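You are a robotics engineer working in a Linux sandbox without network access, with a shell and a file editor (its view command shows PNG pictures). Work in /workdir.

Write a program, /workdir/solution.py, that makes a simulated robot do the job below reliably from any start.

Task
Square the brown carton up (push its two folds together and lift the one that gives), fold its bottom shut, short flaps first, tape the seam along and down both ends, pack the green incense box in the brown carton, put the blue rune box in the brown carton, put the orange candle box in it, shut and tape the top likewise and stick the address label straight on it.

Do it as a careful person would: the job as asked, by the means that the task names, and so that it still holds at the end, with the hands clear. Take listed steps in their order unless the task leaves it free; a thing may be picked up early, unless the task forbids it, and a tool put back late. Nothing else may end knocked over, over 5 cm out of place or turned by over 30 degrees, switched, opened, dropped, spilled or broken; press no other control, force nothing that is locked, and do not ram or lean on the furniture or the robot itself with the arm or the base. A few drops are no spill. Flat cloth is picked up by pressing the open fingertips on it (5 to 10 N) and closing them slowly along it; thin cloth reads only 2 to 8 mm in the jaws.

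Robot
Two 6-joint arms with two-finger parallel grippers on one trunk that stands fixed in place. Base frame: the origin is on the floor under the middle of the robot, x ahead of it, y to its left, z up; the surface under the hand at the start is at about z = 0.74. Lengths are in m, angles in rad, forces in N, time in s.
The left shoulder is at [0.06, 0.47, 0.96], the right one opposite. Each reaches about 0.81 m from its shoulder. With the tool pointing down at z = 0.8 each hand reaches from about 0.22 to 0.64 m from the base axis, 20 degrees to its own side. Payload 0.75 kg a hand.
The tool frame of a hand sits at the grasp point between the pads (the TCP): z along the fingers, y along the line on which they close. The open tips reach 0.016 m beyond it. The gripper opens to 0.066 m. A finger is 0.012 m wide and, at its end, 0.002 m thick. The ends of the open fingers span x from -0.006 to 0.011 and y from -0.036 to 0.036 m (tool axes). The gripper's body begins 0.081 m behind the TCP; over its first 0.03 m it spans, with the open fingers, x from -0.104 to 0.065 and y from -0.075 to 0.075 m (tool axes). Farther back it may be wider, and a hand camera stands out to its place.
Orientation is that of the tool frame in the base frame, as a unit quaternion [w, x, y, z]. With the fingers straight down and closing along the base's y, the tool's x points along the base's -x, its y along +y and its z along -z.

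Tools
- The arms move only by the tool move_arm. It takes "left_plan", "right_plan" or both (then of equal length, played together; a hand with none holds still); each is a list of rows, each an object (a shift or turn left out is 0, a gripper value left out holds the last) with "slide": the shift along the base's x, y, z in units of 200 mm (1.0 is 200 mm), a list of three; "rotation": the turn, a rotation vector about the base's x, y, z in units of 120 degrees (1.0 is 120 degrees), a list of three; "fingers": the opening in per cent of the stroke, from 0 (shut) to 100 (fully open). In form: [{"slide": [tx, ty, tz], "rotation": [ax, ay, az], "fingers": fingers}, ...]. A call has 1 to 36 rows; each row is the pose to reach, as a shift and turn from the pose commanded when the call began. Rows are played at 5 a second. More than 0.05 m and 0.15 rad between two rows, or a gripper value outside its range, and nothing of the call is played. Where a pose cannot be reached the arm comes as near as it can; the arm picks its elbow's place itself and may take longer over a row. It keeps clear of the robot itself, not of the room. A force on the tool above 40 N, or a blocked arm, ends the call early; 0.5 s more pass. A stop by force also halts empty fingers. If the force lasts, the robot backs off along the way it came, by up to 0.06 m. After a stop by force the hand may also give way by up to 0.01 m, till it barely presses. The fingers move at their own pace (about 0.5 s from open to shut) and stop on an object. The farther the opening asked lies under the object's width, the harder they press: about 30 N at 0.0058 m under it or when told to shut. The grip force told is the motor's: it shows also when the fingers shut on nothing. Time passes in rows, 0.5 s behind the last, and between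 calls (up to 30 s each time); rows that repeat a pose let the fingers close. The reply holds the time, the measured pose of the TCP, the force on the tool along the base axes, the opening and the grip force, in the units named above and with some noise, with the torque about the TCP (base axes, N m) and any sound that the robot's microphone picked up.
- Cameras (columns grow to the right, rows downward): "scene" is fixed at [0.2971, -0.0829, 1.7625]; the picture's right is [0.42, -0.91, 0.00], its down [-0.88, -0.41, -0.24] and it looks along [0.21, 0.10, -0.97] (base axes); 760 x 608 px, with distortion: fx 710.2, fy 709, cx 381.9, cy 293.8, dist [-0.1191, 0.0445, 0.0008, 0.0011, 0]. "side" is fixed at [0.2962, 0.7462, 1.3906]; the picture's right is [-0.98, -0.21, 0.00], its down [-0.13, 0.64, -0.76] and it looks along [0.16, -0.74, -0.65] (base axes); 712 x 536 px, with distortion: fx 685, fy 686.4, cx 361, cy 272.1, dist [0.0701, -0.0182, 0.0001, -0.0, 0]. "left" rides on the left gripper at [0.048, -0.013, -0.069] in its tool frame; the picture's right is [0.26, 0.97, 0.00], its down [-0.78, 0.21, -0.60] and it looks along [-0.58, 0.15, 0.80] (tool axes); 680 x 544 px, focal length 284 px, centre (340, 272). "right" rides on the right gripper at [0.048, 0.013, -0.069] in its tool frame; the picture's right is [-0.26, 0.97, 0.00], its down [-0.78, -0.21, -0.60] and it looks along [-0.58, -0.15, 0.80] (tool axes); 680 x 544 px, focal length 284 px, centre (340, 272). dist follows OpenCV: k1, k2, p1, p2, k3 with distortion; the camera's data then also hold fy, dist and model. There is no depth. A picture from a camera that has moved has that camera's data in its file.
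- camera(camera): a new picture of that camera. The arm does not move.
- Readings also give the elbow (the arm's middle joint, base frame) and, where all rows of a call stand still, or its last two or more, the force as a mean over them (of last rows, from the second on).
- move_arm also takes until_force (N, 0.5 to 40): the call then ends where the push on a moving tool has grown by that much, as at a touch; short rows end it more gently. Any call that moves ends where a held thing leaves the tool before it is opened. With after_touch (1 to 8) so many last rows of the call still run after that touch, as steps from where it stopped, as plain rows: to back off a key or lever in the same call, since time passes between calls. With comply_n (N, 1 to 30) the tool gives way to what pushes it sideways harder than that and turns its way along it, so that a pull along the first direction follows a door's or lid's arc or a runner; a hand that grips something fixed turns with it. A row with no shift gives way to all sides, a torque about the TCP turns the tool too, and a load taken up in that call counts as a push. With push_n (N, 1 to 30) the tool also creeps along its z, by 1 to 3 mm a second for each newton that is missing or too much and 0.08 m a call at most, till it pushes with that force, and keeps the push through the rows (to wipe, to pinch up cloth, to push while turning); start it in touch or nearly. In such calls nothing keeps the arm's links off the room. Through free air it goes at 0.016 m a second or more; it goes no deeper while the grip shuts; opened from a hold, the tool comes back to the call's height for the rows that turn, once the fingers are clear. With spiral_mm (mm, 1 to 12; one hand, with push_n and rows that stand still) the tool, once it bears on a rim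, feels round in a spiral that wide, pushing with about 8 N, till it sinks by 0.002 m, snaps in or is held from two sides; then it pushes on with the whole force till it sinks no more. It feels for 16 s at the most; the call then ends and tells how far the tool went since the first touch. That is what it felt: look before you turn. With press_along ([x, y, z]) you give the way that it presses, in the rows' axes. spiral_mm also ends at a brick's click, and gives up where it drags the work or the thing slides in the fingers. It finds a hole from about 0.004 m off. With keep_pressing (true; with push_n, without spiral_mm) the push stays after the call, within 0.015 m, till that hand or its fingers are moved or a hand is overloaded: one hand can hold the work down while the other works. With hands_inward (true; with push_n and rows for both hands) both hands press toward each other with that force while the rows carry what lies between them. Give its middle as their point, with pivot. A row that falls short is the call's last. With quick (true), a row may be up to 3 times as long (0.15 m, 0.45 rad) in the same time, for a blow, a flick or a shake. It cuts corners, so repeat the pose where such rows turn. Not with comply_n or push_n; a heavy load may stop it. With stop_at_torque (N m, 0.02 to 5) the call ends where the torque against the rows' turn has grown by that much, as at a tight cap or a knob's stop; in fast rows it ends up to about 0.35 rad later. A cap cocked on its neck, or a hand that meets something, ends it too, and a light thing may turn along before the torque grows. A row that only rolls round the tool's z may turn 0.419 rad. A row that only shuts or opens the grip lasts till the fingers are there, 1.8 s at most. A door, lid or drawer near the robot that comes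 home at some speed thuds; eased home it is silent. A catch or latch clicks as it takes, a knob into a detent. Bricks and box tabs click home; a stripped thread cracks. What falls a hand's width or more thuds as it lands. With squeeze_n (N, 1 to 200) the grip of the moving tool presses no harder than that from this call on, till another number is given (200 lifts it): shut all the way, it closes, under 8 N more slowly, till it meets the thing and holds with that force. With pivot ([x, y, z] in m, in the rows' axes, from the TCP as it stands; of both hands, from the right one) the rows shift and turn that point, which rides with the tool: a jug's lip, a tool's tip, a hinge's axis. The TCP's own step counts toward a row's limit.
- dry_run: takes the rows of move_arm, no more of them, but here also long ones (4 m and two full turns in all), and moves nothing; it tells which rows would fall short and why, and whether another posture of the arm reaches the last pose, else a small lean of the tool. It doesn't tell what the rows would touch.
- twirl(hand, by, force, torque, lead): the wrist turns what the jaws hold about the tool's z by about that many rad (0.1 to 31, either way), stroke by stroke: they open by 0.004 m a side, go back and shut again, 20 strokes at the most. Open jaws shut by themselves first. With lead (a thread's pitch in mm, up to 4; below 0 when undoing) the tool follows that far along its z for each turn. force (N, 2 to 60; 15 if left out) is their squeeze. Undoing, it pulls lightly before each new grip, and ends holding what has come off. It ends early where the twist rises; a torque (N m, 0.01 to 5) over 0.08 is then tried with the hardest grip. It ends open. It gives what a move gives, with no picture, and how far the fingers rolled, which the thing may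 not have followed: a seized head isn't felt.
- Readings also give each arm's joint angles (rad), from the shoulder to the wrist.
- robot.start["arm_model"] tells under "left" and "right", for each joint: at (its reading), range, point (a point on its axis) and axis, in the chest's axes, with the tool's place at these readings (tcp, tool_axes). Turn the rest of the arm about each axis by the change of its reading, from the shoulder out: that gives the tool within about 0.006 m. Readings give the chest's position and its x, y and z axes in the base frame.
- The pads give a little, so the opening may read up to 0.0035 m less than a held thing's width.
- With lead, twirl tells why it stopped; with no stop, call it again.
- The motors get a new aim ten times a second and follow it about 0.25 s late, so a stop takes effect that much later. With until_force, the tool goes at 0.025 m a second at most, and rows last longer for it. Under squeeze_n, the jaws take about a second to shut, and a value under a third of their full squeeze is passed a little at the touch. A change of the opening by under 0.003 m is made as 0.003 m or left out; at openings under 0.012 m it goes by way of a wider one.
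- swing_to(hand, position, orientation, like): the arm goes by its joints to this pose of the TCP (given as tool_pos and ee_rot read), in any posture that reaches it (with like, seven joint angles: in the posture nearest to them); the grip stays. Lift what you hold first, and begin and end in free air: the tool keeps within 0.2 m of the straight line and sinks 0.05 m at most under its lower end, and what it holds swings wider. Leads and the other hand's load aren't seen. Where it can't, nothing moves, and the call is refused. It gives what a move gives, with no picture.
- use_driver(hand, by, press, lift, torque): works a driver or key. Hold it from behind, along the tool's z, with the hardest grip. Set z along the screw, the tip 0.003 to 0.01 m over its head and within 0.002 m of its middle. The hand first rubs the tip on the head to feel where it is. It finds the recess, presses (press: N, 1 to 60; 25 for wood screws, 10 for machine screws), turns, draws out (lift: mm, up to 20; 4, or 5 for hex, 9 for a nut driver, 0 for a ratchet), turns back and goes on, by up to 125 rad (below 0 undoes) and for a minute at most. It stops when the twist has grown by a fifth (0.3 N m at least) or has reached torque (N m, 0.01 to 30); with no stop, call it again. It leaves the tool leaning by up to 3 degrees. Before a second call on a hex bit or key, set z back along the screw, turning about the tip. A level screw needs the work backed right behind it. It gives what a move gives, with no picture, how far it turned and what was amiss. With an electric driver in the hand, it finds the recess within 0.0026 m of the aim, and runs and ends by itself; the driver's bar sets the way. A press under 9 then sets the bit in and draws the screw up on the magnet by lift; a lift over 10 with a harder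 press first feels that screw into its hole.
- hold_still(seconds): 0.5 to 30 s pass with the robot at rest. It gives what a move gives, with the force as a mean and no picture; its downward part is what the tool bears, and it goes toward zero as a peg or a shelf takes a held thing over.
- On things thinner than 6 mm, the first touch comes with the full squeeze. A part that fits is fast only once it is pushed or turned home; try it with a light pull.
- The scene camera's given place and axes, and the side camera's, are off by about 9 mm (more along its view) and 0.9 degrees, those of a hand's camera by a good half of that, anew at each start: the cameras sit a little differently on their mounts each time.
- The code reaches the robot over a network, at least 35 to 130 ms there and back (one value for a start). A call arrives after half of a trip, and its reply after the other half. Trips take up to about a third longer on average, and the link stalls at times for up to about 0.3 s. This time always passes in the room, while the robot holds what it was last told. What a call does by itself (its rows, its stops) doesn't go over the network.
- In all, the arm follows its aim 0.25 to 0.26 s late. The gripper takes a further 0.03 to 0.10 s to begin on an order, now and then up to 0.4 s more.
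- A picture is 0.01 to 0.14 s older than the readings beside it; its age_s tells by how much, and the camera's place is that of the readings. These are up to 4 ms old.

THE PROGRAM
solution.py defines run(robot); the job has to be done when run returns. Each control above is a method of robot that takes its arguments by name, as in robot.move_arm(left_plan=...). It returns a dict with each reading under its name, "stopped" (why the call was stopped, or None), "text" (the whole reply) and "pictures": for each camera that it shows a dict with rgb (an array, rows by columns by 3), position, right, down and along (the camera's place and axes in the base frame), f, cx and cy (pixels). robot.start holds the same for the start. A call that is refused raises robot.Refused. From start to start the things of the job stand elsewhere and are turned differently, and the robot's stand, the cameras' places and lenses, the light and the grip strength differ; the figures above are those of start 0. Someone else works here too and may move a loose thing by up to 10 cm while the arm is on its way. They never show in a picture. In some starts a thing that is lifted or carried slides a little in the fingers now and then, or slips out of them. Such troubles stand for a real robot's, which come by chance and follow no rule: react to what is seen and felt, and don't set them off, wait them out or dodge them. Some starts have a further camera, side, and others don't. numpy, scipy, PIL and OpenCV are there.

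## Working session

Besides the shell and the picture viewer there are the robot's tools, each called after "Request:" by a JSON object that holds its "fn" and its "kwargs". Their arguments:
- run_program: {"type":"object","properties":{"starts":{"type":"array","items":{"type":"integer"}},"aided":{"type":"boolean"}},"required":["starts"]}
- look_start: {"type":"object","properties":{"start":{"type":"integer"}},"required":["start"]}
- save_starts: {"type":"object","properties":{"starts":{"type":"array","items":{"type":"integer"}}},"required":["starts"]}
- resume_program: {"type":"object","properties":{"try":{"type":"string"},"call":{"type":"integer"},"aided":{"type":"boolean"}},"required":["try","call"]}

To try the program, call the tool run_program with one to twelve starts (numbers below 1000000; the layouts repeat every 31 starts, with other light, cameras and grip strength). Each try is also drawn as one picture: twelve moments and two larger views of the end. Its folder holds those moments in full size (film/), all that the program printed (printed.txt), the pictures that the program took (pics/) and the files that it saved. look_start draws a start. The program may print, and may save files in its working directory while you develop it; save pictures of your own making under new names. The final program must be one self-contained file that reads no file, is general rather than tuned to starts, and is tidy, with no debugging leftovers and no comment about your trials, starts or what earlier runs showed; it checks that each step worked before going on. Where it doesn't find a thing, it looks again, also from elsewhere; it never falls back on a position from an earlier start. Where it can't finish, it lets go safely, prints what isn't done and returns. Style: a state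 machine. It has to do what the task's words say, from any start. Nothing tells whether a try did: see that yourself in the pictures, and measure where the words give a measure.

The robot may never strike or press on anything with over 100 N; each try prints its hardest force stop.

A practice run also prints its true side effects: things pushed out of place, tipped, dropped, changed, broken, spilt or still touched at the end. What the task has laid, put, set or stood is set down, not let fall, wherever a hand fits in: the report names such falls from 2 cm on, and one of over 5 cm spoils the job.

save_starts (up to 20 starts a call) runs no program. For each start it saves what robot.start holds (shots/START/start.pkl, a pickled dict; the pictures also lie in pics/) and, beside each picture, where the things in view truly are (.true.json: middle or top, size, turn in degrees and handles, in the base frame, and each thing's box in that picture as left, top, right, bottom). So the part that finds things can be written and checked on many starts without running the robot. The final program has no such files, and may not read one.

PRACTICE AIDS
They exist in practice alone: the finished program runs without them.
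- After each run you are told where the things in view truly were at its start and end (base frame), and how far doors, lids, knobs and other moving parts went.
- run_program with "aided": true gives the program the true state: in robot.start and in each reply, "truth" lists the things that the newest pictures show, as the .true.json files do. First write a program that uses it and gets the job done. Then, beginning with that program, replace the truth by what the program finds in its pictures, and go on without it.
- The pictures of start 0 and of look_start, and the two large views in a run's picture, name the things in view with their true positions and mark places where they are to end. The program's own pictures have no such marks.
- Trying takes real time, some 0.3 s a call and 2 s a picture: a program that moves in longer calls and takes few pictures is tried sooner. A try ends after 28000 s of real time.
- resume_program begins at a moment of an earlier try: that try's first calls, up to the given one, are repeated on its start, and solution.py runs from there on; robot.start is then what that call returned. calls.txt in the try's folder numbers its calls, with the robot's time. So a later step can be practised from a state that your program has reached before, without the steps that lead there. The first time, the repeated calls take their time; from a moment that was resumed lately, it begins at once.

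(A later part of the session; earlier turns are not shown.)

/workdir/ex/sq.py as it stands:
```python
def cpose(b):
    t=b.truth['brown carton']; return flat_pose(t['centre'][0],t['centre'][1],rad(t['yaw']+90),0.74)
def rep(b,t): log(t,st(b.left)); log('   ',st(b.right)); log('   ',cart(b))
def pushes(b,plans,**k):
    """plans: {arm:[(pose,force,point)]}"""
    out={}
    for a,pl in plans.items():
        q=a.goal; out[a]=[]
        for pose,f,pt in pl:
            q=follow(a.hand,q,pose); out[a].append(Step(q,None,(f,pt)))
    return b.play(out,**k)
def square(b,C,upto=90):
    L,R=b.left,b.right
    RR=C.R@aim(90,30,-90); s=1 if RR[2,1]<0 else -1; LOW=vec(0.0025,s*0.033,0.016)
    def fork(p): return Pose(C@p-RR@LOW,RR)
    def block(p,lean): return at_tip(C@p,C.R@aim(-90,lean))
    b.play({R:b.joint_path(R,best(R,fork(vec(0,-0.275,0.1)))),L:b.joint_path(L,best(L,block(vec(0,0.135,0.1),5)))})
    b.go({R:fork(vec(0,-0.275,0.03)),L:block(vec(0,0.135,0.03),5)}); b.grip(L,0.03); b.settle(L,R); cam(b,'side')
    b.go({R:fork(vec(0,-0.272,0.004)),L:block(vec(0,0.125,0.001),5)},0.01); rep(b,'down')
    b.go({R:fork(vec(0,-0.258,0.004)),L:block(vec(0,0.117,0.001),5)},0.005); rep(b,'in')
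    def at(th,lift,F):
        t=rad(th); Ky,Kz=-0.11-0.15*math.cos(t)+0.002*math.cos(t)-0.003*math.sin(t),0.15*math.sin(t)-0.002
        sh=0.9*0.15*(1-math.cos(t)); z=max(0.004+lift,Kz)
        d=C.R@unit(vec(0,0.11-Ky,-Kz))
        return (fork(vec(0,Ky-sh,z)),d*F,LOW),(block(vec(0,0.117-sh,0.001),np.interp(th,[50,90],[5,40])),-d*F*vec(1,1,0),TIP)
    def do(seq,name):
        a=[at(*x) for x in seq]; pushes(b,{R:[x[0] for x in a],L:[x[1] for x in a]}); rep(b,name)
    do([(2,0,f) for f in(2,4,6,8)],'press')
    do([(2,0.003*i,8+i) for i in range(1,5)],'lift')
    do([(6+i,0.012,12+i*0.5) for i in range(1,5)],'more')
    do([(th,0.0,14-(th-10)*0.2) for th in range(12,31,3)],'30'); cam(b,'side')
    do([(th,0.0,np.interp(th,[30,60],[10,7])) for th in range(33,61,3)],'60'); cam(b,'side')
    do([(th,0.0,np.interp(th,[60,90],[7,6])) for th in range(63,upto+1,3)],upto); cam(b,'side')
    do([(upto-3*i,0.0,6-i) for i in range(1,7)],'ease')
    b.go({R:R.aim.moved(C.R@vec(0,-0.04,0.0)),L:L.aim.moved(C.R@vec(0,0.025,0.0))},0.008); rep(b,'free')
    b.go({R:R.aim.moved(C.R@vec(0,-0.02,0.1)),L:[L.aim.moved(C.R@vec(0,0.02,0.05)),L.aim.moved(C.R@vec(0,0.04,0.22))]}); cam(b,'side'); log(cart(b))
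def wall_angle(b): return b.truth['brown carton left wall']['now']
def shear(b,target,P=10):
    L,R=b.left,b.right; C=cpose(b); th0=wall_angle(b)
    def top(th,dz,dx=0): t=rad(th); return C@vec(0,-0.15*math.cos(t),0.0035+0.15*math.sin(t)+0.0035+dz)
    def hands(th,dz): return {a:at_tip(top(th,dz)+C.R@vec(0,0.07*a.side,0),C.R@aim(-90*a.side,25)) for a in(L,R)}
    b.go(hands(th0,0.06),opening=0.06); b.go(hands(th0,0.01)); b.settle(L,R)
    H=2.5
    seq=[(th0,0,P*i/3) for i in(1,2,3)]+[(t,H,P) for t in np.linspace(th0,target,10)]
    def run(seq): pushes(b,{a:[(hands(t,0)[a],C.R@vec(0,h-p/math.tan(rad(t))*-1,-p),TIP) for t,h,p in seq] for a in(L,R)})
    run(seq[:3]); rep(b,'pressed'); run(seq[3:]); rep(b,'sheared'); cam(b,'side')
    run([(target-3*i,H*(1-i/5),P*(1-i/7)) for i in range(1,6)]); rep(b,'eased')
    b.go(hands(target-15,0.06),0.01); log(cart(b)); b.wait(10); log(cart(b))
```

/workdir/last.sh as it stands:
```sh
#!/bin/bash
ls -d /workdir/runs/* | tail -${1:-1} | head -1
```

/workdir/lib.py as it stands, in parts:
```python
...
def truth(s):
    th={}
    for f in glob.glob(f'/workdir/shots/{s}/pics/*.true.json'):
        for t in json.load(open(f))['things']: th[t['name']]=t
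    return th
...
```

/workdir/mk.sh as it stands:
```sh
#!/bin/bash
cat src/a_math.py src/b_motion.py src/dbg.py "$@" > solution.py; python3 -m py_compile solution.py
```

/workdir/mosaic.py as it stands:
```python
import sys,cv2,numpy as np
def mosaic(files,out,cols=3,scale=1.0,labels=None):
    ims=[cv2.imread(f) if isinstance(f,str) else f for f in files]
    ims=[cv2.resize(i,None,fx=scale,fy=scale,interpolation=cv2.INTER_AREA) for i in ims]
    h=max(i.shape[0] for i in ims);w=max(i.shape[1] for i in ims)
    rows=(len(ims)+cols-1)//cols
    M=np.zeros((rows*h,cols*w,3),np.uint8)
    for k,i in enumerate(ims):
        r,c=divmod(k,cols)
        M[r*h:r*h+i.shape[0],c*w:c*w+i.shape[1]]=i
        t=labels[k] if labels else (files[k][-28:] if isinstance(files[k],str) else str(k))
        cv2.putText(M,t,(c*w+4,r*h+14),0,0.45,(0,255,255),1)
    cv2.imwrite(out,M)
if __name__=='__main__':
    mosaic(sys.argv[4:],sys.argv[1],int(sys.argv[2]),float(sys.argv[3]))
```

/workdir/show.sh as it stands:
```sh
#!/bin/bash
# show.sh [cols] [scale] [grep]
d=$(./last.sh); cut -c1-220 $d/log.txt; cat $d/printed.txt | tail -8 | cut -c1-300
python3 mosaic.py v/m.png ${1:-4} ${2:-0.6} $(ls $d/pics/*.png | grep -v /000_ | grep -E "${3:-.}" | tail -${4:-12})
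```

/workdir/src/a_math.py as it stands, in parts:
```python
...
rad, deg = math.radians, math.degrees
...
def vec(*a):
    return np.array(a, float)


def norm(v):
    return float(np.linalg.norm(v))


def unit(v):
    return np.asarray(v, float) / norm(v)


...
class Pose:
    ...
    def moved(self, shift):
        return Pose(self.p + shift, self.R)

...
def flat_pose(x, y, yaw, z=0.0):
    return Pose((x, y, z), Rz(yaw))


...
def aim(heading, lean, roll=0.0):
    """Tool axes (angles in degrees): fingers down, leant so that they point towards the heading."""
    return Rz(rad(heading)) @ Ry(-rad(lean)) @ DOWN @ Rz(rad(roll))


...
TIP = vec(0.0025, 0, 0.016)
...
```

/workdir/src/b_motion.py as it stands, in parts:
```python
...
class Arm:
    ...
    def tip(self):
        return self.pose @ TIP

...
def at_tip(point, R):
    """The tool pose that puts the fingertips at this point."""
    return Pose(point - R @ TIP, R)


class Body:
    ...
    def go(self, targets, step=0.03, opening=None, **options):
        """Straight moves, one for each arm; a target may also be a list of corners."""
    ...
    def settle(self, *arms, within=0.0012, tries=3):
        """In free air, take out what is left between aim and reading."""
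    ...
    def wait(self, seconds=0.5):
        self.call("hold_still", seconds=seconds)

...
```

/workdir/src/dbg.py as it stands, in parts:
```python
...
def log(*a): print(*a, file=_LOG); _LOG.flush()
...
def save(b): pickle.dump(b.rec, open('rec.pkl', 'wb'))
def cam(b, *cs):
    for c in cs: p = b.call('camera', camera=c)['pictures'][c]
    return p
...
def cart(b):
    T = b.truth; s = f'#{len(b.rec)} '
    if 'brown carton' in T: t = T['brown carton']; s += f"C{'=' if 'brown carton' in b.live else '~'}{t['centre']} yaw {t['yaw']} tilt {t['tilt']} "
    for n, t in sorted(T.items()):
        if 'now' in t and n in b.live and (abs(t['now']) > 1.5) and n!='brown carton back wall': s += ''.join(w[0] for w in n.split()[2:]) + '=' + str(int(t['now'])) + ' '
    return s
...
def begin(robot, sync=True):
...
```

```bash
cd /workdir && ./show.sh 4 0.65 side 8
```

```text
down l tip=[466 160 742] err=[ 0.8 -0.1  1.2] rot=[-0.2 -0.2  0. ] F=[-6.  6.  2.] w=30.1
    r tip=[ 466 -207  764] err=[1.  1.5 3.7] rot=[ 0.4 -0.2 -0.1] F=[-4. -2.  4.] w=65.9
    #10 C~[0.465, 0.035, 0.742] yaw -90.0 tilt 0 lw=2 
in l tip=[465 152 742] err=[0.  0.4 1.3] rot=[0.1 0.1 0.2] F=[-8.  6.  3.] w=30.1
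    r tip=[ 467 -195  763] err=[ 1.8 -0.3  2. ] rot=[-0.1 -0.2 -0.2] F=[-6. -3.  3.] w=65.9
    #11 C~[0.465, 0.035, 0.742] yaw -90.0 tilt 0 lw=2 
press l tip=[465 152 742] err=[0.1 0.  0.8] rot=[0.2 0.3 0.3] F=[-1. 11.  4.] w=30.1
    r tip=[ 467 -194  763] err=[2.1 0.3 2.2] rot=[-0.  -0.2 -0.4] F=[ -3. -10.   2.] w=65.9
    #12 C~[0.465, 0.035, 0.742] yaw -90.0 tilt 0 lw=2 
lift l tip=[465 152 742] err=[0.2 0.1 0.7] rot=[0.2 0.2 0.3] F=[-8. 20.  5.] w=30.1
    r tip=[ 467 -194  775] err=[2.1 0.7 2.3] rot=[ 0.2 -0.2 -0.3] F=[  6. -11.  -6.] w=65.9
    #13 C~[0.465, 0.035, 0.742] yaw -90.0 tilt 0 lw=2 
more l tip=[465 152 742] err=[0.2 2.  0.6] rot=[0.2 0.3 0.3] F=[-9. 23.  6.] w=30.1
    r tip=[ 467 -194  783] err=[1.9 1.2 2.2] rot=[ 0.3 -0.2 -0.3] F=[  6. -12.  -5.] w=65.9
    #14 C~[0.465, 0.035, 0.742] yaw -90.0 tilt 0 lw=2 
30 l tip=[469 146 741] err=[ 3.7 11.8  0.4] rot=[0.4 0.6 0.7] F=[-11.  22.   7.] w=30.4
    r tip=[ 465 -195  832] err=[ 0.2 -0.4  2. ] rot=[ 0.1  0.2 -0.2] F=[ -0. -11.  -3.] w=65.9
    #15 C~[0.465, 0.035, 0.742] yaw -90.0 tilt 0 lw=2 
60 l tip=[482 115 741] err=[17.  30.6 -0.2] rot=[ 1.9 -0.   1.1] F=[ 8. 12.  4.] w=30.4
    r tip=[ 476 -208  889] err=[ 11.3 -18.    4.4] rot=[-0.6 -0.9 -1.6] F=[ -0. -17.   2.] w=65.9
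    #17 C~[0.465, 0.035, 0.742] yaw -90.0 tilt 0 lw=2 
19 STOP stopped in row 7 (left hand): the force on the tool passed its limit at 44 N (the readings are from after the stop); the commanded pose is now the mea
90 l tip=[493 102 741] err=[0. 0. 0.] rot=[0. 0. 0.] F=[-3.  2.  1.] w=30.1
    r tip=[ 483 -217  905] err=[0. 0. 0.] rot=[0. 0. 0.] F=[5. 1. 2.] w=65.9
    #19 C~[0.465, 0.035, 0.742] yaw -90.0 tilt 0 lw=2 
21 STOP stopped in row 3 (left hand): the force on the tool passed its limit at 40 N (the readings are from after the stop); the commanded pose is now the mea
ease l tip=[503  92 742] err=[0. 0. 0.] rot=[0. 0. 0.] F=[ 0. -1.  0.] w=29.8
    r tip=[ 488 -224  908] err=[0. 0. 0.] rot=[0. 0. 0.] F=[0. 1. 2.] w=65.9
    #21 C~[0.465, 0.035, 0.742] yaw -90.0 tilt 0 lw=14 
free l tip=[508 113 754] err=[ 5.2 -3.7 12.3] rot=[-0.7 -1.4 -0.3] F=[ 9. -6. -5.] w=30.1
    r tip=[ 488 -263  915] err=[0.3 1.5 7.6] rot=[ 0.4 -1.2  0.2] F=[ 8.  2. -0.] w=65.9
    #22 C~[0.465, 0.035, 0.742] yaw -90.0 tilt 0 lw=3 
#24 C=[0.497, -0.027, 0.742] yaw -93.0 tilt 0 lw=3 
30 STOP stopped in row 16 (left hand): the arm was blocked (hand on something outside); the commanded pose is now the measured one
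pressed l tip=[680 350 798] err=[0. 0. 0.] rot=[0. 0. 0.] F=[-12.   3.   1.] w=60.0
    r tip=[223  41 815] err=[0. 0. 0.] rot=[0. 0. 0.] F=[-2. -3.  0.] w=60.0
    #30 C=[0.497, -0.027, 0.742] yaw -93.0 tilt 0 lw=3 
sheared l tip=[674 361 787] err=[ 171.8  279.2 -104.6] rot=[19.1 -7.2 30.8] F=[ 14. -14.   4.] w=59.5
    r tip=[206  47 816] err=[-289.3  105.6  -75.4] rot=[14.6  6.6 28.1] F=[2. 4. 0.] w=60.0
    #31 C=[0.497, -0.027, 0.742] yaw -93.0 tilt 0 lw=3 
eased l tip=[674 364 789] err=[ 173.3  321.5 -107.5] rot=[20.8 -6.2 34.7] F=[ 2. -4.  2.] w=60.6
    r tip=[203   8 837] err=[-290.5  105.3  -59.8] rot=[15.7  5.4 28.8] F=[ 4.  8. -3.] w=60.0
    #33 C=[0.497, -0.027, 0.742] yaw -93.0 tilt 0 lw=3 
#34 C=[0.497, -0.027, 0.742] yaw -93.0 tilt 0 lw=3 
#35 C=[0.497, -0.027, 0.742] yaw -93.0 tilt 0 lw=3 
brown carton [0.497, -0.027, 0.742] None [0.22, 0.101, 0.004]
brown carton inside None None [0.208, 0.138]
brown carton back bottom flap [0.401, -0.173, 0.754] [0.439, -0.174, 0.754] None
brown carton left bottom flap [0.414, 0.012, 0.75] [0.452, 0.01, 0.75] None
brown carton front bottom flap [0.409, -0.023, 0.742] [0.447, -0.025, 0.742] None
brown carton back wall [0.49, -0.177, 0.754] [0.485, -0.287, 0.752] None
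brown carton left wall [0.499, 0.008, 0.75] [0.495, -0.067, 0.752] None
brown carton left top flap [0.584, 0.004, 0.75] [0.546, 0.006, 0.75] None
brown carton back top flap [0.579, -0.181, 0.754] [0.541, -0.179, 0.754] None
brown carton front top flap [0.586, -0.032, 0.742] [0.548, -0.03, 0.742] None
```

View /workdir/v/m.png

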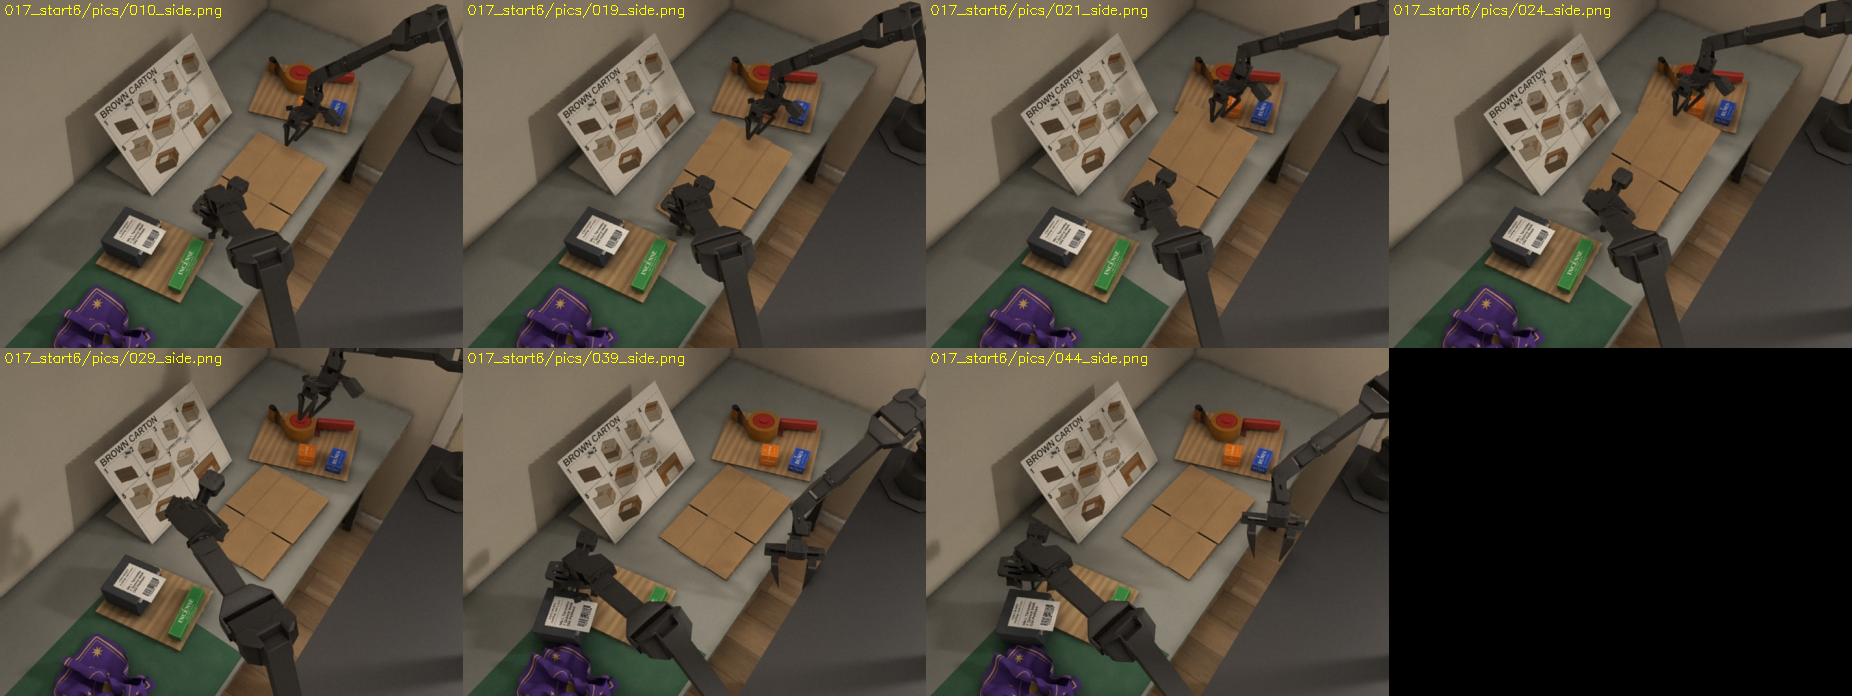

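```bash
cd /workdir && python3 - <<'EOF'
s=open('/workdir/ex/sq.py').read()
a=s.index("def square(")
s=s[:a]+'''def wall_angle(b): return b.truth['brown carton left wall']['now']
def square(b,C,upto=78):
    L,R=b.left,b.right
    def fork(p): return at_tip(C@p,C.R@aim(90,0))
    def block(p,lean): return at_tip(C@p,C.R@aim(-90,lean))
    b.go({R:fork(vec(0,-0.285,0.03)),L:block(vec(0,0.135,0.03),0)},opening=0.03); b.settle(L,R); cam(b,'side')
    b.go({R:fork(vec(0,-0.28,0.002)),L:block(vec(0,0.13,0.002),0)},0.01)
    b.go({R:fork(vec(0,-0.269,0.002)),L:block(vec(0,0.118,0.002),0)},0.005); rep(b,'in')
    def at(th,lift,F):
        t=rad(th); Ky,Kz=-0.119-0.15*math.cos(t),0.15*math.sin(t)-0.003
        sh=0.7*0.15*(1-math.cos(t)); z=max(0.002+lift,Kz)
        d=C.R@unit(vec(0,0.11-Ky,-Kz))
        return (fork(vec(0,Ky-sh,z)),d*F,TIP),(block(vec(0,0.118-sh,0.002),np.interp(th,[42,90],[0,48])),-d*F*vec(1,1,0),TIP)
    def do(seq,name):
        a=[at(*x) for x in seq]; pushes(b,{R:[x[0] for x in a],L:[x[1] for x in a]})
        log(name,'d=%.1f'%(norm(L.tip-R.tip)*1e3),'eL',np.round((L.tip-L.aim@TIP)*1e3),'eR',np.round((R.tip-R.aim@TIP)*1e3),'F',np.round(L.force),np.round(R.force),cart(b)[-22:],wall_angle(b))
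    do([(2,0,f) for f in(2,4,6,8)],'press')
    do([(2,0.004*i,8) for i in range(1,5)],'lift')
    for f in(10,12,14,16,18,20): do([(2,0.016,f)],f)
    for th in(10,14,18,24,30): do([(th-2,0.016,20-(th-10)*0.3),(th,0.016,20-(th-10)*0.3)],th)
    cam(b,'side')
    for th in range(36,upto+1,6): do([(t,0.0,np.interp(t,[30,50,80],[14,9,7])) for t in(th-3,th)],th)
    cam(b,'side')
    for i in range(1,9): do([(upto-3*i,0.0,max(0,7-1.4*i))],'ease')
    b.go({R:R.aim.moved(C.R@vec(0,-0.04,0.0)),L:L.aim.moved(C.R@vec(0,0.025,0.0))},0.008); rep(b,'free')
    b.go({R:R.aim.moved(C.R@vec(0,-0.02,0.1)),L:[L.aim.moved(C.R@vec(0,0.02,0.05)),L.aim.moved(C.R@vec(0,0.04,0.22))]}); cam(b,'side'); log(cart(b))
'''
open('/workdir/ex/sq.py','w').write(s)
EOF
cat > ex/e10.py <<'EOF'
def run(robot):
    b=begin(robot); L,R=b.left,b.right
    square(b,flat_pose(0.465,0.035,0,0.74))
    b.wait(20); log(cart(b))
    cam(b,'side','scene')
    for n,t in b.truth.items():
        if 'carton' in n: log(n,t.get('centre'),t.get('pivot'),t.get('size'))
    save(b)
EOF
./mk.sh ex/sq.py ex/e10.py
```

```text
(no output)
```

Request:
{"fn": "run_program", "kwargs": {"starts": [6], "aided": true}}

```text
start 6: the program ran to its end; ended at 63 s after 46 calls; force stops 1, the hardest at 43 N; side effects: none; picture: runs/018_start6/film.png
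truly, at the start (base frame, m): brown carton middle [0.465, 0.035, 0.742], turned -90.0 degrees; green incense box middle [0.488, 0.293, 0.762], turned -78.0 degrees; brown carton inside top [0.42, 0.035, 0.818], turned -90.0 degrees; blue rune box middle [0.417, -0.432, 0.765], turned -78.0 degrees; orange candle box middle [0.508, -0.388, 0.774], turned -67.0 degrees; address label middle [0.622, 0.315, 0.824], turned -81.0 degrees; brown carton back bottom flap middle [0.376, -0.115, 0.751], turned to 0.0 degrees (shut 90.0, open 0.0); brown carton left bottom flap middle [0.38, 0.07, 0.748], turned to 0.0 degrees (shut 90.0, open 0.0); brown carton front bottom flap middle [0.376, 0.035, 0.742], turned to 0.0 degrees (shut 90.0, open 0.0); brown carton back wall middle [0.465, -0.115, 0.751], turned to 178.0 degrees (shut 90.0, open 0.0); brown carton left wall middle [0.465, 0.07, 0.748], turned to 2.0 degrees (shut 90.0, open 0.0); brown carton left top flap middle [0.55, 0.07, 0.748], turned to 0.0 degrees (shut 90.0, open 0.0); brown carton back top flap middle [0.554, -0.115, 0.751], turned to 0.0 degrees (shut 90.0, open 0.0); brown carton front top flap middle [0.554, 0.035, 0.742], turned to 0.0 degrees (shut 90.0, open 0.0); order board middle [0.587, 0.309, 0.744], turned -81.0 degrees
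truly, at the end (base frame, m): brown carton middle [0.476, 0.009, 0.742], turned -91.0 degrees; green incense box middle [0.488, 0.293, 0.762], turned -78.0 degrees; brown carton inside top [0.431, 0.01, 0.819], turned -91.0 degrees; blue rune box middle [0.417, -0.432, 0.765], turned -78.0 degrees; orange candle box middle [0.508, -0.388, 0.774], turned -67.0 degrees; address label middle [0.622, 0.315, 0.824], turned -81.0 degrees; brown carton right wall middle [0.472, -0.176, 0.744], turned to 2.0 degrees (shut 90.0, open 0.0); brown carton back wall middle [0.473, -0.141, 0.751], turned to 178.0 degrees (shut 90.0, open 0.0); brown carton right bottom flap middle [0.387, -0.174, 0.744], turned to -0.1 degrees (shut 90.0, open 0.0); brown carton right top flap middle [0.557, -0.177, 0.744], turned to 0.1 degrees (shut 90.0, open 0.0); brown carton left wall middle [0.476, 0.044, 0.748], turned to 2.0 degrees (shut 90.0, open 0.0); brown carton back bottom flap middle [0.384, -0.139, 0.751], turned to 0.5 degrees (shut 90.0, open 0.0); brown carton back top flap middle [0.562, -0.142, 0.751], turned to 0.3 degrees (shut 90.0, open 0.0); brown carton left bottom flap middle [0.391, 0.046, 0.748], turned to 0.3 degrees (shut 90.0, open 0.0); brown carton left top flap middle [0.561, 0.043, 0.748], turned to 0.1 degrees (shut 90.0, open 0.0); order board middle [0.587, 0.309, 0.744], turned -81.0 degrees
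truly, parts that move: brown carton back bottom flap turns from 90 (shut) to 0 (open) degrees: 0 at the start, 0 to 0.5 on the way, 0.5 at the end; brown carton left bottom flap turns from 90 (shut) to 0 (open) degrees: 0 at the start, 0 to 0.3 on the way, 0.3 at the end; brown carton front bottom flap turns from 90 (shut) to 0 (open) degrees: 0 at the start, 0 to 0 on the way, 0 at the end; brown carton back wall turns from 90 (shut) to 0 (open) degrees: 178 at the start, 177.8 to 178 on the way, 178 at the end; brown carton left wall turns from 90 (shut) to 0 (open) degrees: 2 at the start, 2 to 2.2 on the way, 2 at the end; brown carton left top flap turns from 90 (shut) to 0 (open) degrees: 0 at the start, 0 to 0.1 on the way, 0.1 at the end; brown carton back top flap turns from 90 (shut) to 0 (open) degrees: 0 at the start, 0 to 0.3 on the way, 0.3 at the end; brown carton front top flap turns from 90 (shut) to 0 (open) degrees: 0 at the start, 0 to 0.3 on the way, 0.3 at the end
```

```bash
cd /workdir && ./show.sh 4 0.65 side 4
```

```text
in l tip=[465 155 743] err=[0.  2.1 1.2] rot=[0.1 0.2 0.2] F=[-7.  6.  2.] w=30.1
    r tip=[ 465 -233  742] err=[-0.4  0.7  0.2] rot=[ 0.2 -0.  -0.3] F=[-7. -6.  3.] w=30.1
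    #9 C~[0.465, 0.035, 0.742] yaw -90.0 tilt 0 lw=2 
press d=382.7 eL [-0. -1.  1.] eR [-0.  3.  1.] F [0. 8. 1.] [-2. -9.  2.] yaw -90.0 tilt 0 lw=2  2.0
lift d=382.7 eL [-1. -2.  1.] eR [-1.  3. -1.] F [-4. 10.  2.] [ 1. -7. -5.] yaw -90.0 tilt 0 lw=2  2.0
10 d=382.5 eL [-1. -2.  1.] eR [-2.  3. -1.] F [-5. 14.  3.] [  0. -11.  -4.] yaw -90.0 tilt 0 lw=2  2.0
12 d=382.3 eL [-1. -2.  1.] eR [-2.  3. -0.] F [-1. 14.  4.] [  2. -12.  -3.] yaw -90.0 tilt 0 lw=2  2.0
14 d=382.2 eL [-1. -2.  1.] eR [-1.  3. -0.] F [ 1. 15.  4.] [  6. -13.  -3.] yaw -90.0 tilt 0 lw=2  2.0
16 d=382.4 eL [-1. -2.  0.] eR [-1.  3. -0.] F [ 5. 14.  4.] [  3. -15.  -3.] yaw -90.0 tilt 0 lw=2  2.0
18 d=382.3 eL [-1. -2.  0.] eR [-1.  3.  0.] F [ 3. 18.  5.] [  3. -17.  -3.] yaw -90.0 tilt 0 lw=2  2.0
20 d=382.1 eL [-2. -1.  1.] eR [-1.  4.  0.] F [ 2. 21.  3.] [  4. -19.  -4.] yaw -90.0 tilt 0 lw=2  2.0
10 d=382.0 eL [-2.  0.  1.] eR [-2.  3. -3.] F [-2. 23.  4.] [  2. -19.  -5.] yaw -90.0 tilt 0 lw=2  2.1
14 d=382.0 eL [-2.  1.  1.] eR [-2.  3. -4.] F [-2. 22.  3.] [  4. -17.  -4.] yaw -90.0 tilt 0 lw=2  2.1
18 d=381.6 eL [-2.  3.  1.] eR [-3.  3. -4.] F [-10.  29.   5.] [  1. -18.  -4.] yaw -90.0 tilt 0 lw=2  2.1
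24 d=381.5 eL [-1.  5.  0.] eR [-2.  1. -3.] F [-10.  26.   4.] [ -0. -17.  -4.] yaw -90.0 tilt 0 lw=2  2.1
30 d=381.6 eL [ 1.  8. -0.] eR [-1. -0. -1.] F [-11.  26.   5.] [  1. -16.  -3.] yaw -90.0 tilt 0 lw=2  2.1
36 d=381.5 eL [ 3. 12. -0.] eR [ 0. -2. -1.] F [-11.  25.   6.] [  1. -15.  -2.] yaw -90.0 tilt 0 lw=2  2.1
42 d=381.7 eL [ 6. 15.  0.] eR [ 2. -6. -1.] F [-12.  27.   6.] [ -1. -15.  -0.] yaw -90.0 tilt 0 lw=2  2.1
48 d=381.2 eL [ 8. 20. -0.] eR [ 3. -9. -0.] F [ 9. 10.  0.] [ -1. -16.   1.] yaw -90.0 tilt 0 lw=2  2.2
54 d=381.0 eL [10. 23. -1.] eR [  6. -14.   1.] F [ 8. 11. -2.] [ -1. -16.   0.] yaw -90.0 tilt 0 lw=2  2.2
60 d=380.9 eL [12. 29. -2.] eR [  8. -18.   1.] F [ 7. 15.  2.] [ -2. -19.   2.] yaw -90.0 tilt 0 lw=2  2.2
66 d=380.8 eL [16. 37. -1.] eR [ 11. -21.   1.] F [ 1. 21.  8.] [ -1. -18.   1.] yaw -90.0 tilt 0 lw=2  2.2
30 STOP stopped in row 2 (left hand): the force on the tool passed its limit at 43 N (the readings are from after the stop); the commanded pose is now the mea
72 d=382.0 eL [0. 0. 0.] eR [0. 0. 0.] F [-3.  2.  1.] [3. 1. 1.] yaw -90.0 tilt 0 lw=2  2.2
78 d=381.2 eL [32. 48.  0.] eR [ 19. -35.   7.] F [-3. 28.  9.] [ -6. -26.   7.] yaw -90.0 tilt 0 lw=2  2.2
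ease d=381.6 eL [32. 42.  0.] eR [ 19. -33.  10.] F [-3. 24. -3.] [  9. -12.   8.] yaw -90.0 tilt 0 lw=2  2.2
ease d=381.6 eL [31. 37.  0.] eR [ 19. -29.  14.] F [ 3. 17. -9.] [  8. -11.   6.] yaw -90.0 tilt 0 lw=2  2.2
ease d=381.6 eL [27. 33. -0.] eR [ 17. -28.  14.] F [  3.  13. -10.] [ 9. -9.  5.] yaw -90.0 tilt 0 lw=2  2.2
ease d=381.4 eL [23. 29. -1.] eR [ 16. -25.  14.] F [ 2. 11. -9.] [ 6. -8.  5.] yaw -90.0 tilt 0 lw=2  2.2
ease d=381.3 eL [19. 26.  1.] eR [ 15. -22.  14.] F [-3. 12. -8.] [ 5. -6.  3.] yaw -90.0 tilt 0 lw=2  2.2
ease d=381.3 eL [17. 23.  2.] eR [ 15. -20.  14.] F [-7. 13. -3.] [ 5. -6.  6.] yaw -90.0 tilt 0 lw=2  2.2
ease d=381.4 eL [17. 21.  4.] eR [ 13. -19.  13.] F [-7. 13. -0.] [ 3. -6.  5.] yaw -90.0 tilt 0 lw=2  2.2
ease d=381.5 eL [16. 19.  5.] eR [ 12. -17.  10.] F [-9. 14. -0.] [ 1. -6.  4.] yaw -90.0 tilt 0 lw=2  2.2
free l tip=[470 130 754] err=[ 4.6 -4.5 11.9] rot=[-0.9 -1.3 -0.4] F=[ 8. -6. -4.] w=27.7
    r tip=[ 465 -252  867] err=[0.2 3.4 8.8] rot=[ 1.2 -0.7 -0.1] F=[ 9.  5. -2.] w=30.1
    #41 C~[0.465, 0.035, 0.742] yaw -90.0 tilt 0 lw=2 
#43 C=[0.476, 0.009, 0.742] yaw -91.0 tilt 0 lw=2 
#44 C=[0.476, 0.009, 0.742] yaw -91.0 tilt 0 lw=2 
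brown carton [0.476, 0.009, 0.742] None [0.22, 0.101, 0.004]
brown carton inside None None [0.208, 0.138]
brown carton back bottom flap [0.384, -0.139, 0.751] [0.422, -0.14, 0.751] None
brown carton left bottom flap [0.391, 0.046, 0.748] [0.43, 0.045, 0.748] None
brown carton front bottom flap [0.387, 0.011, 0.742] [0.425, 0.01, 0.742] None
brown carton back wall [0.473, -0.141, 0.751] [0.471, -0.251, 0.749] None
brown carton left wall [0.476, 0.044, 0.748] [0.475, -0.031, 0.749] None
brown carton left top flap [0.561, 0.043, 0.748] [0.523, 0.044, 0.748] None
brown carton back top flap [0.562, -0.142, 0.751] [0.523, -0.142, 0.751] None
brown carton front top flap [0.564, 0.008, 0.742] [0.526, 0.008, 0.742] None
```

View /workdir/v/m.png

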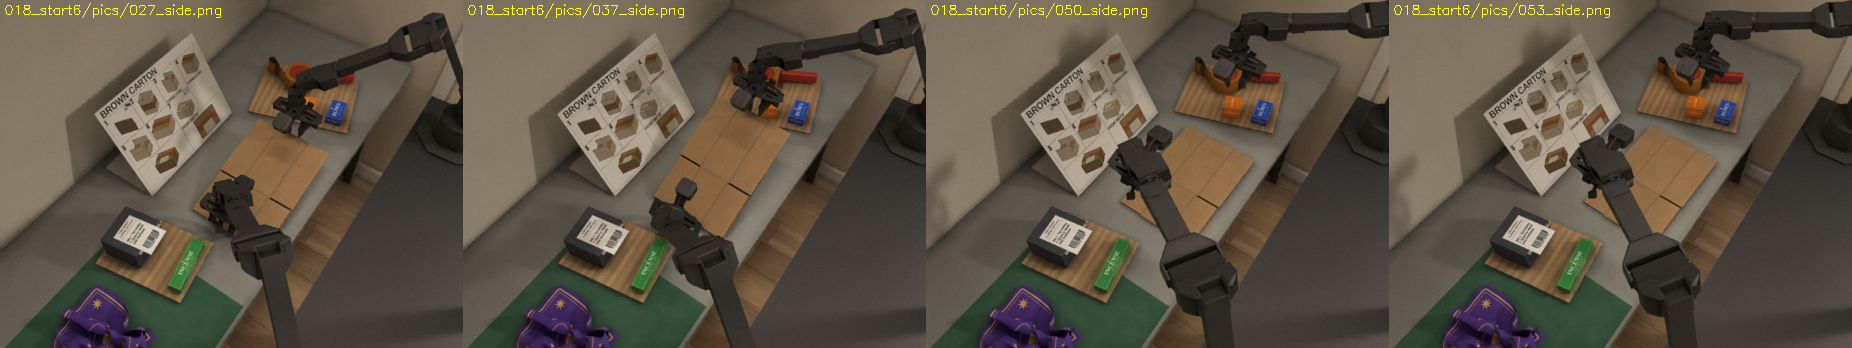

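```bash
cd /workdir && cat > ex/e11.py <<'EOF'
def run(robot):
    b=begin(robot); L,R=b.left,b.right
    C=flat_pose(0.465,0.035,0,0.74)
    for ll,lr,zl in((12,0,0.002),(25,0,0.002),(25,-12,0.002),(25,20,0.002),(35,0,0.002),(25,0,-0.002)):
        def fork(p): return at_tip(C@p,C.R@aim(90,lr))
        def block(p): return at_tip(C@p,C.R@aim(-90,ll))
        zz=0.003*ll/25
        b.go({R:fork(vec(0,-0.285,0.03)),L:block(vec(0,0.135,0.03))},opening=0.03); b.settle(L,R); cam(b,'side')
        b.go({R:[fork(vec(0,-0.28,0.003)),fork(vec(0,-0.267,0.003))],L:[block(vec(0,0.13,zl+zz)),block(vec(0,0.117,zl+zz))]},0.01)
        def do(seq): pushes(b,{R:[(fork(vec(0,-0.267,0.003+h)),C.R@Y*f,TIP) for h,f in seq],L:[(block(vec(0,0.117,zl+zz)),C.R@-Y*f,TIP) for h,f in seq]})
        do([(0,3),(0,6)]+[(0.004*i,6) for i in range(1,5)]); s=f'{ll} {lr} {zl} d={norm(L.tip-R.tip)*1e3:.0f} zl={L.tip[2]*1e3:.0f}: '
        for f in(8,11,14,17,20,22):
            do([(0.016,f)]); s+=f'{wall_angle(b)} '
            if wall_angle(b)>4: break
        log(s,f,np.round(L.force),np.round(R.force))
        do([(0.016,8),(0.008,6),(0,4),(0,0)])
        b.go({R:fork(vec(0,-0.285,0.003)),L:block(vec(0,0.135,0.004))},0.01); b.go({R:fork(vec(0,-0.285,0.05)),L:block(vec(0,0.135,0.05))})
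        cam(b,'side'); C=cpose(b)
    save(b)
EOF
./mk.sh ex/sq.py ex/e11.py
```

```text
(no output)
```

Request:
{"fn": "run_program", "kwargs": {"starts": [6], "aided": true}}

```text
start 6: the program ran to its end; ended at 92 s after 102 calls; force stops 0; side effects: none; picture: runs/019_start6/film.png
truly, at the start (base frame, m): brown carton middle [0.465, 0.035, 0.742], turned -90.0 degrees; green incense box middle [0.488, 0.293, 0.762], turned -78.0 degrees; brown carton inside top [0.42, 0.035, 0.818], turned -90.0 degrees; blue rune box middle [0.417, -0.432, 0.765], turned -78.0 degrees; orange candle box middle [0.508, -0.388, 0.774], turned -67.0 degrees; address label middle [0.622, 0.315, 0.824], turned -81.0 degrees; brown carton back bottom flap middle [0.376, -0.115, 0.751], turned to 0.0 degrees (shut 90.0, open 0.0); brown carton left bottom flap middle [0.38, 0.07, 0.748], turned to 0.0 degrees (shut 90.0, open 0.0); brown carton front bottom flap middle [0.376, 0.035, 0.742], turned to 0.0 degrees (shut 90.0, open 0.0); brown carton back wall middle [0.465, -0.115, 0.751], turned to 178.0 degrees (shut 90.0, open 0.0); brown carton left wall middle [0.465, 0.07, 0.748], turned to 2.0 degrees (shut 90.0, open 0.0); brown carton left top flap middle [0.55, 0.07, 0.748], turned to 0.0 degrees (shut 90.0, open 0.0); brown carton back top flap middle [0.554, -0.115, 0.751], turned to 0.0 degrees (shut 90.0, open 0.0); brown carton front top flap middle [0.554, 0.035, 0.742], turned to 0.0 degrees (shut 90.0, open 0.0); order board middle [0.587, 0.309, 0.744], turned -81.0 degrees
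truly, at the end (base frame, m): green incense box middle [0.494, 0.318, 0.762], turned -82.0 degrees; brown carton inside top [0.357, 0.146, 0.818], turned -110.0 degrees; blue rune box middle [0.417, -0.432, 0.765], turned -78.0 degrees; orange candle box middle [0.508, -0.388, 0.774], turned -67.0 degrees; address label middle [0.627, 0.327, 0.824], turned -87.0 degrees; brown carton left wall middle [0.411, 0.164, 0.748], turned to 2.0 degrees (shut 90.0, open 0.0); brown carton left top flap middle [0.491, 0.135, 0.748], turned to -0.1 degrees (shut 90.0, open 0.0); brown carton left bottom flap middle [0.332, 0.193, 0.748], turned to -0.1 degrees (shut 90.0, open 0.0); brown carton front top flap middle [0.483, 0.1, 0.742], turned to 0.3 degrees (shut 90.0, open 0.0); brown carton front bottom flap middle [0.316, 0.161, 0.742], turned to 0.3 degrees (shut 90.0, open 0.0); brown carton back top flap middle [0.431, -0.04, 0.751], turned to -0.9 degrees (shut 90.0, open 0.0); order board middle [0.592, 0.325, 0.744], turned -87.0 degrees; brown carton back wall middle [0.348, -0.01, 0.751], turned to 178.0 degrees (shut 90.0, open 0.0); label feeder middle [0.653, 0.329, 0.786], turned -87.0 degrees; brown carton back bottom flap middle [0.264, 0.021, 0.751], turned to 0.2 degrees (shut 90.0, open 0.0); tape gun board middle [0.552, -0.464, 0.744], turned -73.0 degrees
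truly, parts that move: brown carton back bottom flap turns from 90 (shut) to 0 (open) degrees: 0 at the start, 0 to 0.2 on the way, 0.2 at the end; brown carton left bottom flap turns from 90 (shut) to 0 (open) degrees: 0 at the start, -0.1 to 0 on the way, -0.1 at the end; brown carton front bottom flap turns from 90 (shut) to 0 (open) degrees: 0 at the start, 0 to 0.3 on the way, 0.3 at the end; brown carton back wall turns from 90 (shut) to 0 (open) degrees: 178 at the start, 178 to 178 on the way, 178 at the end; brown carton left wall turns from 90 (shut) to 0 (open) degrees: 2 at the start, 2 to 2.1 on the way, 2 at the end; brown carton left top flap turns from 90 (shut) to 0 (open) degrees: 0 at the start, -0.1 to 0 on the way, -0.1 at the end; brown carton back top flap turns from 90 (shut) to 0 (open) degrees: 0 at the start, -2.7 to 0.2 on the way, -0.9 at the end; brown carton front top flap turns from 90 (shut) to 0 (open) degrees: 0 at the start, 0 to 0.3 on the way, 0.3 at the end
```

```bash
cd /workdir && ./show.sh 4 0.65 side 4
```

```text
12 0 0.002 d=382 zl=744: 2.0 2.0 2.0 2.0 2.0 2.0  22 [-1.  8.  7.] [ 2. -8. -5.]
25 0 0.002 d=374 zl=748: 2.0 2.0 2.0 2.0 2.0 2.0  22 [-2.  5.  3.] [ -1. -17.  -4.]
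25 -12 0.002 d=383 zl=745: 2.0 2.0 2.0 2.0 2.0 2.0  22 [ 2. 24.  9.] [  3. -20.  -3.]
25 20 0.002 d=371 zl=747: 2.0 2.0 2.0 2.1 2.0 2.0  22 [-4.  3.  2.] [-0. -1. -4.]
35 0 0.002 d=375 zl=749: 2.0 2.0 2.0 2.0 2.0 2.0  22 [ 0. -0.  2.] [ 1. -9. -3.]
25 0 -0.002 d=375 zl=749: 2.0 2.0 2.0 2.0 2.0 2.0  22 [1. 7. 8.] [  2. -11.  -4.]
```

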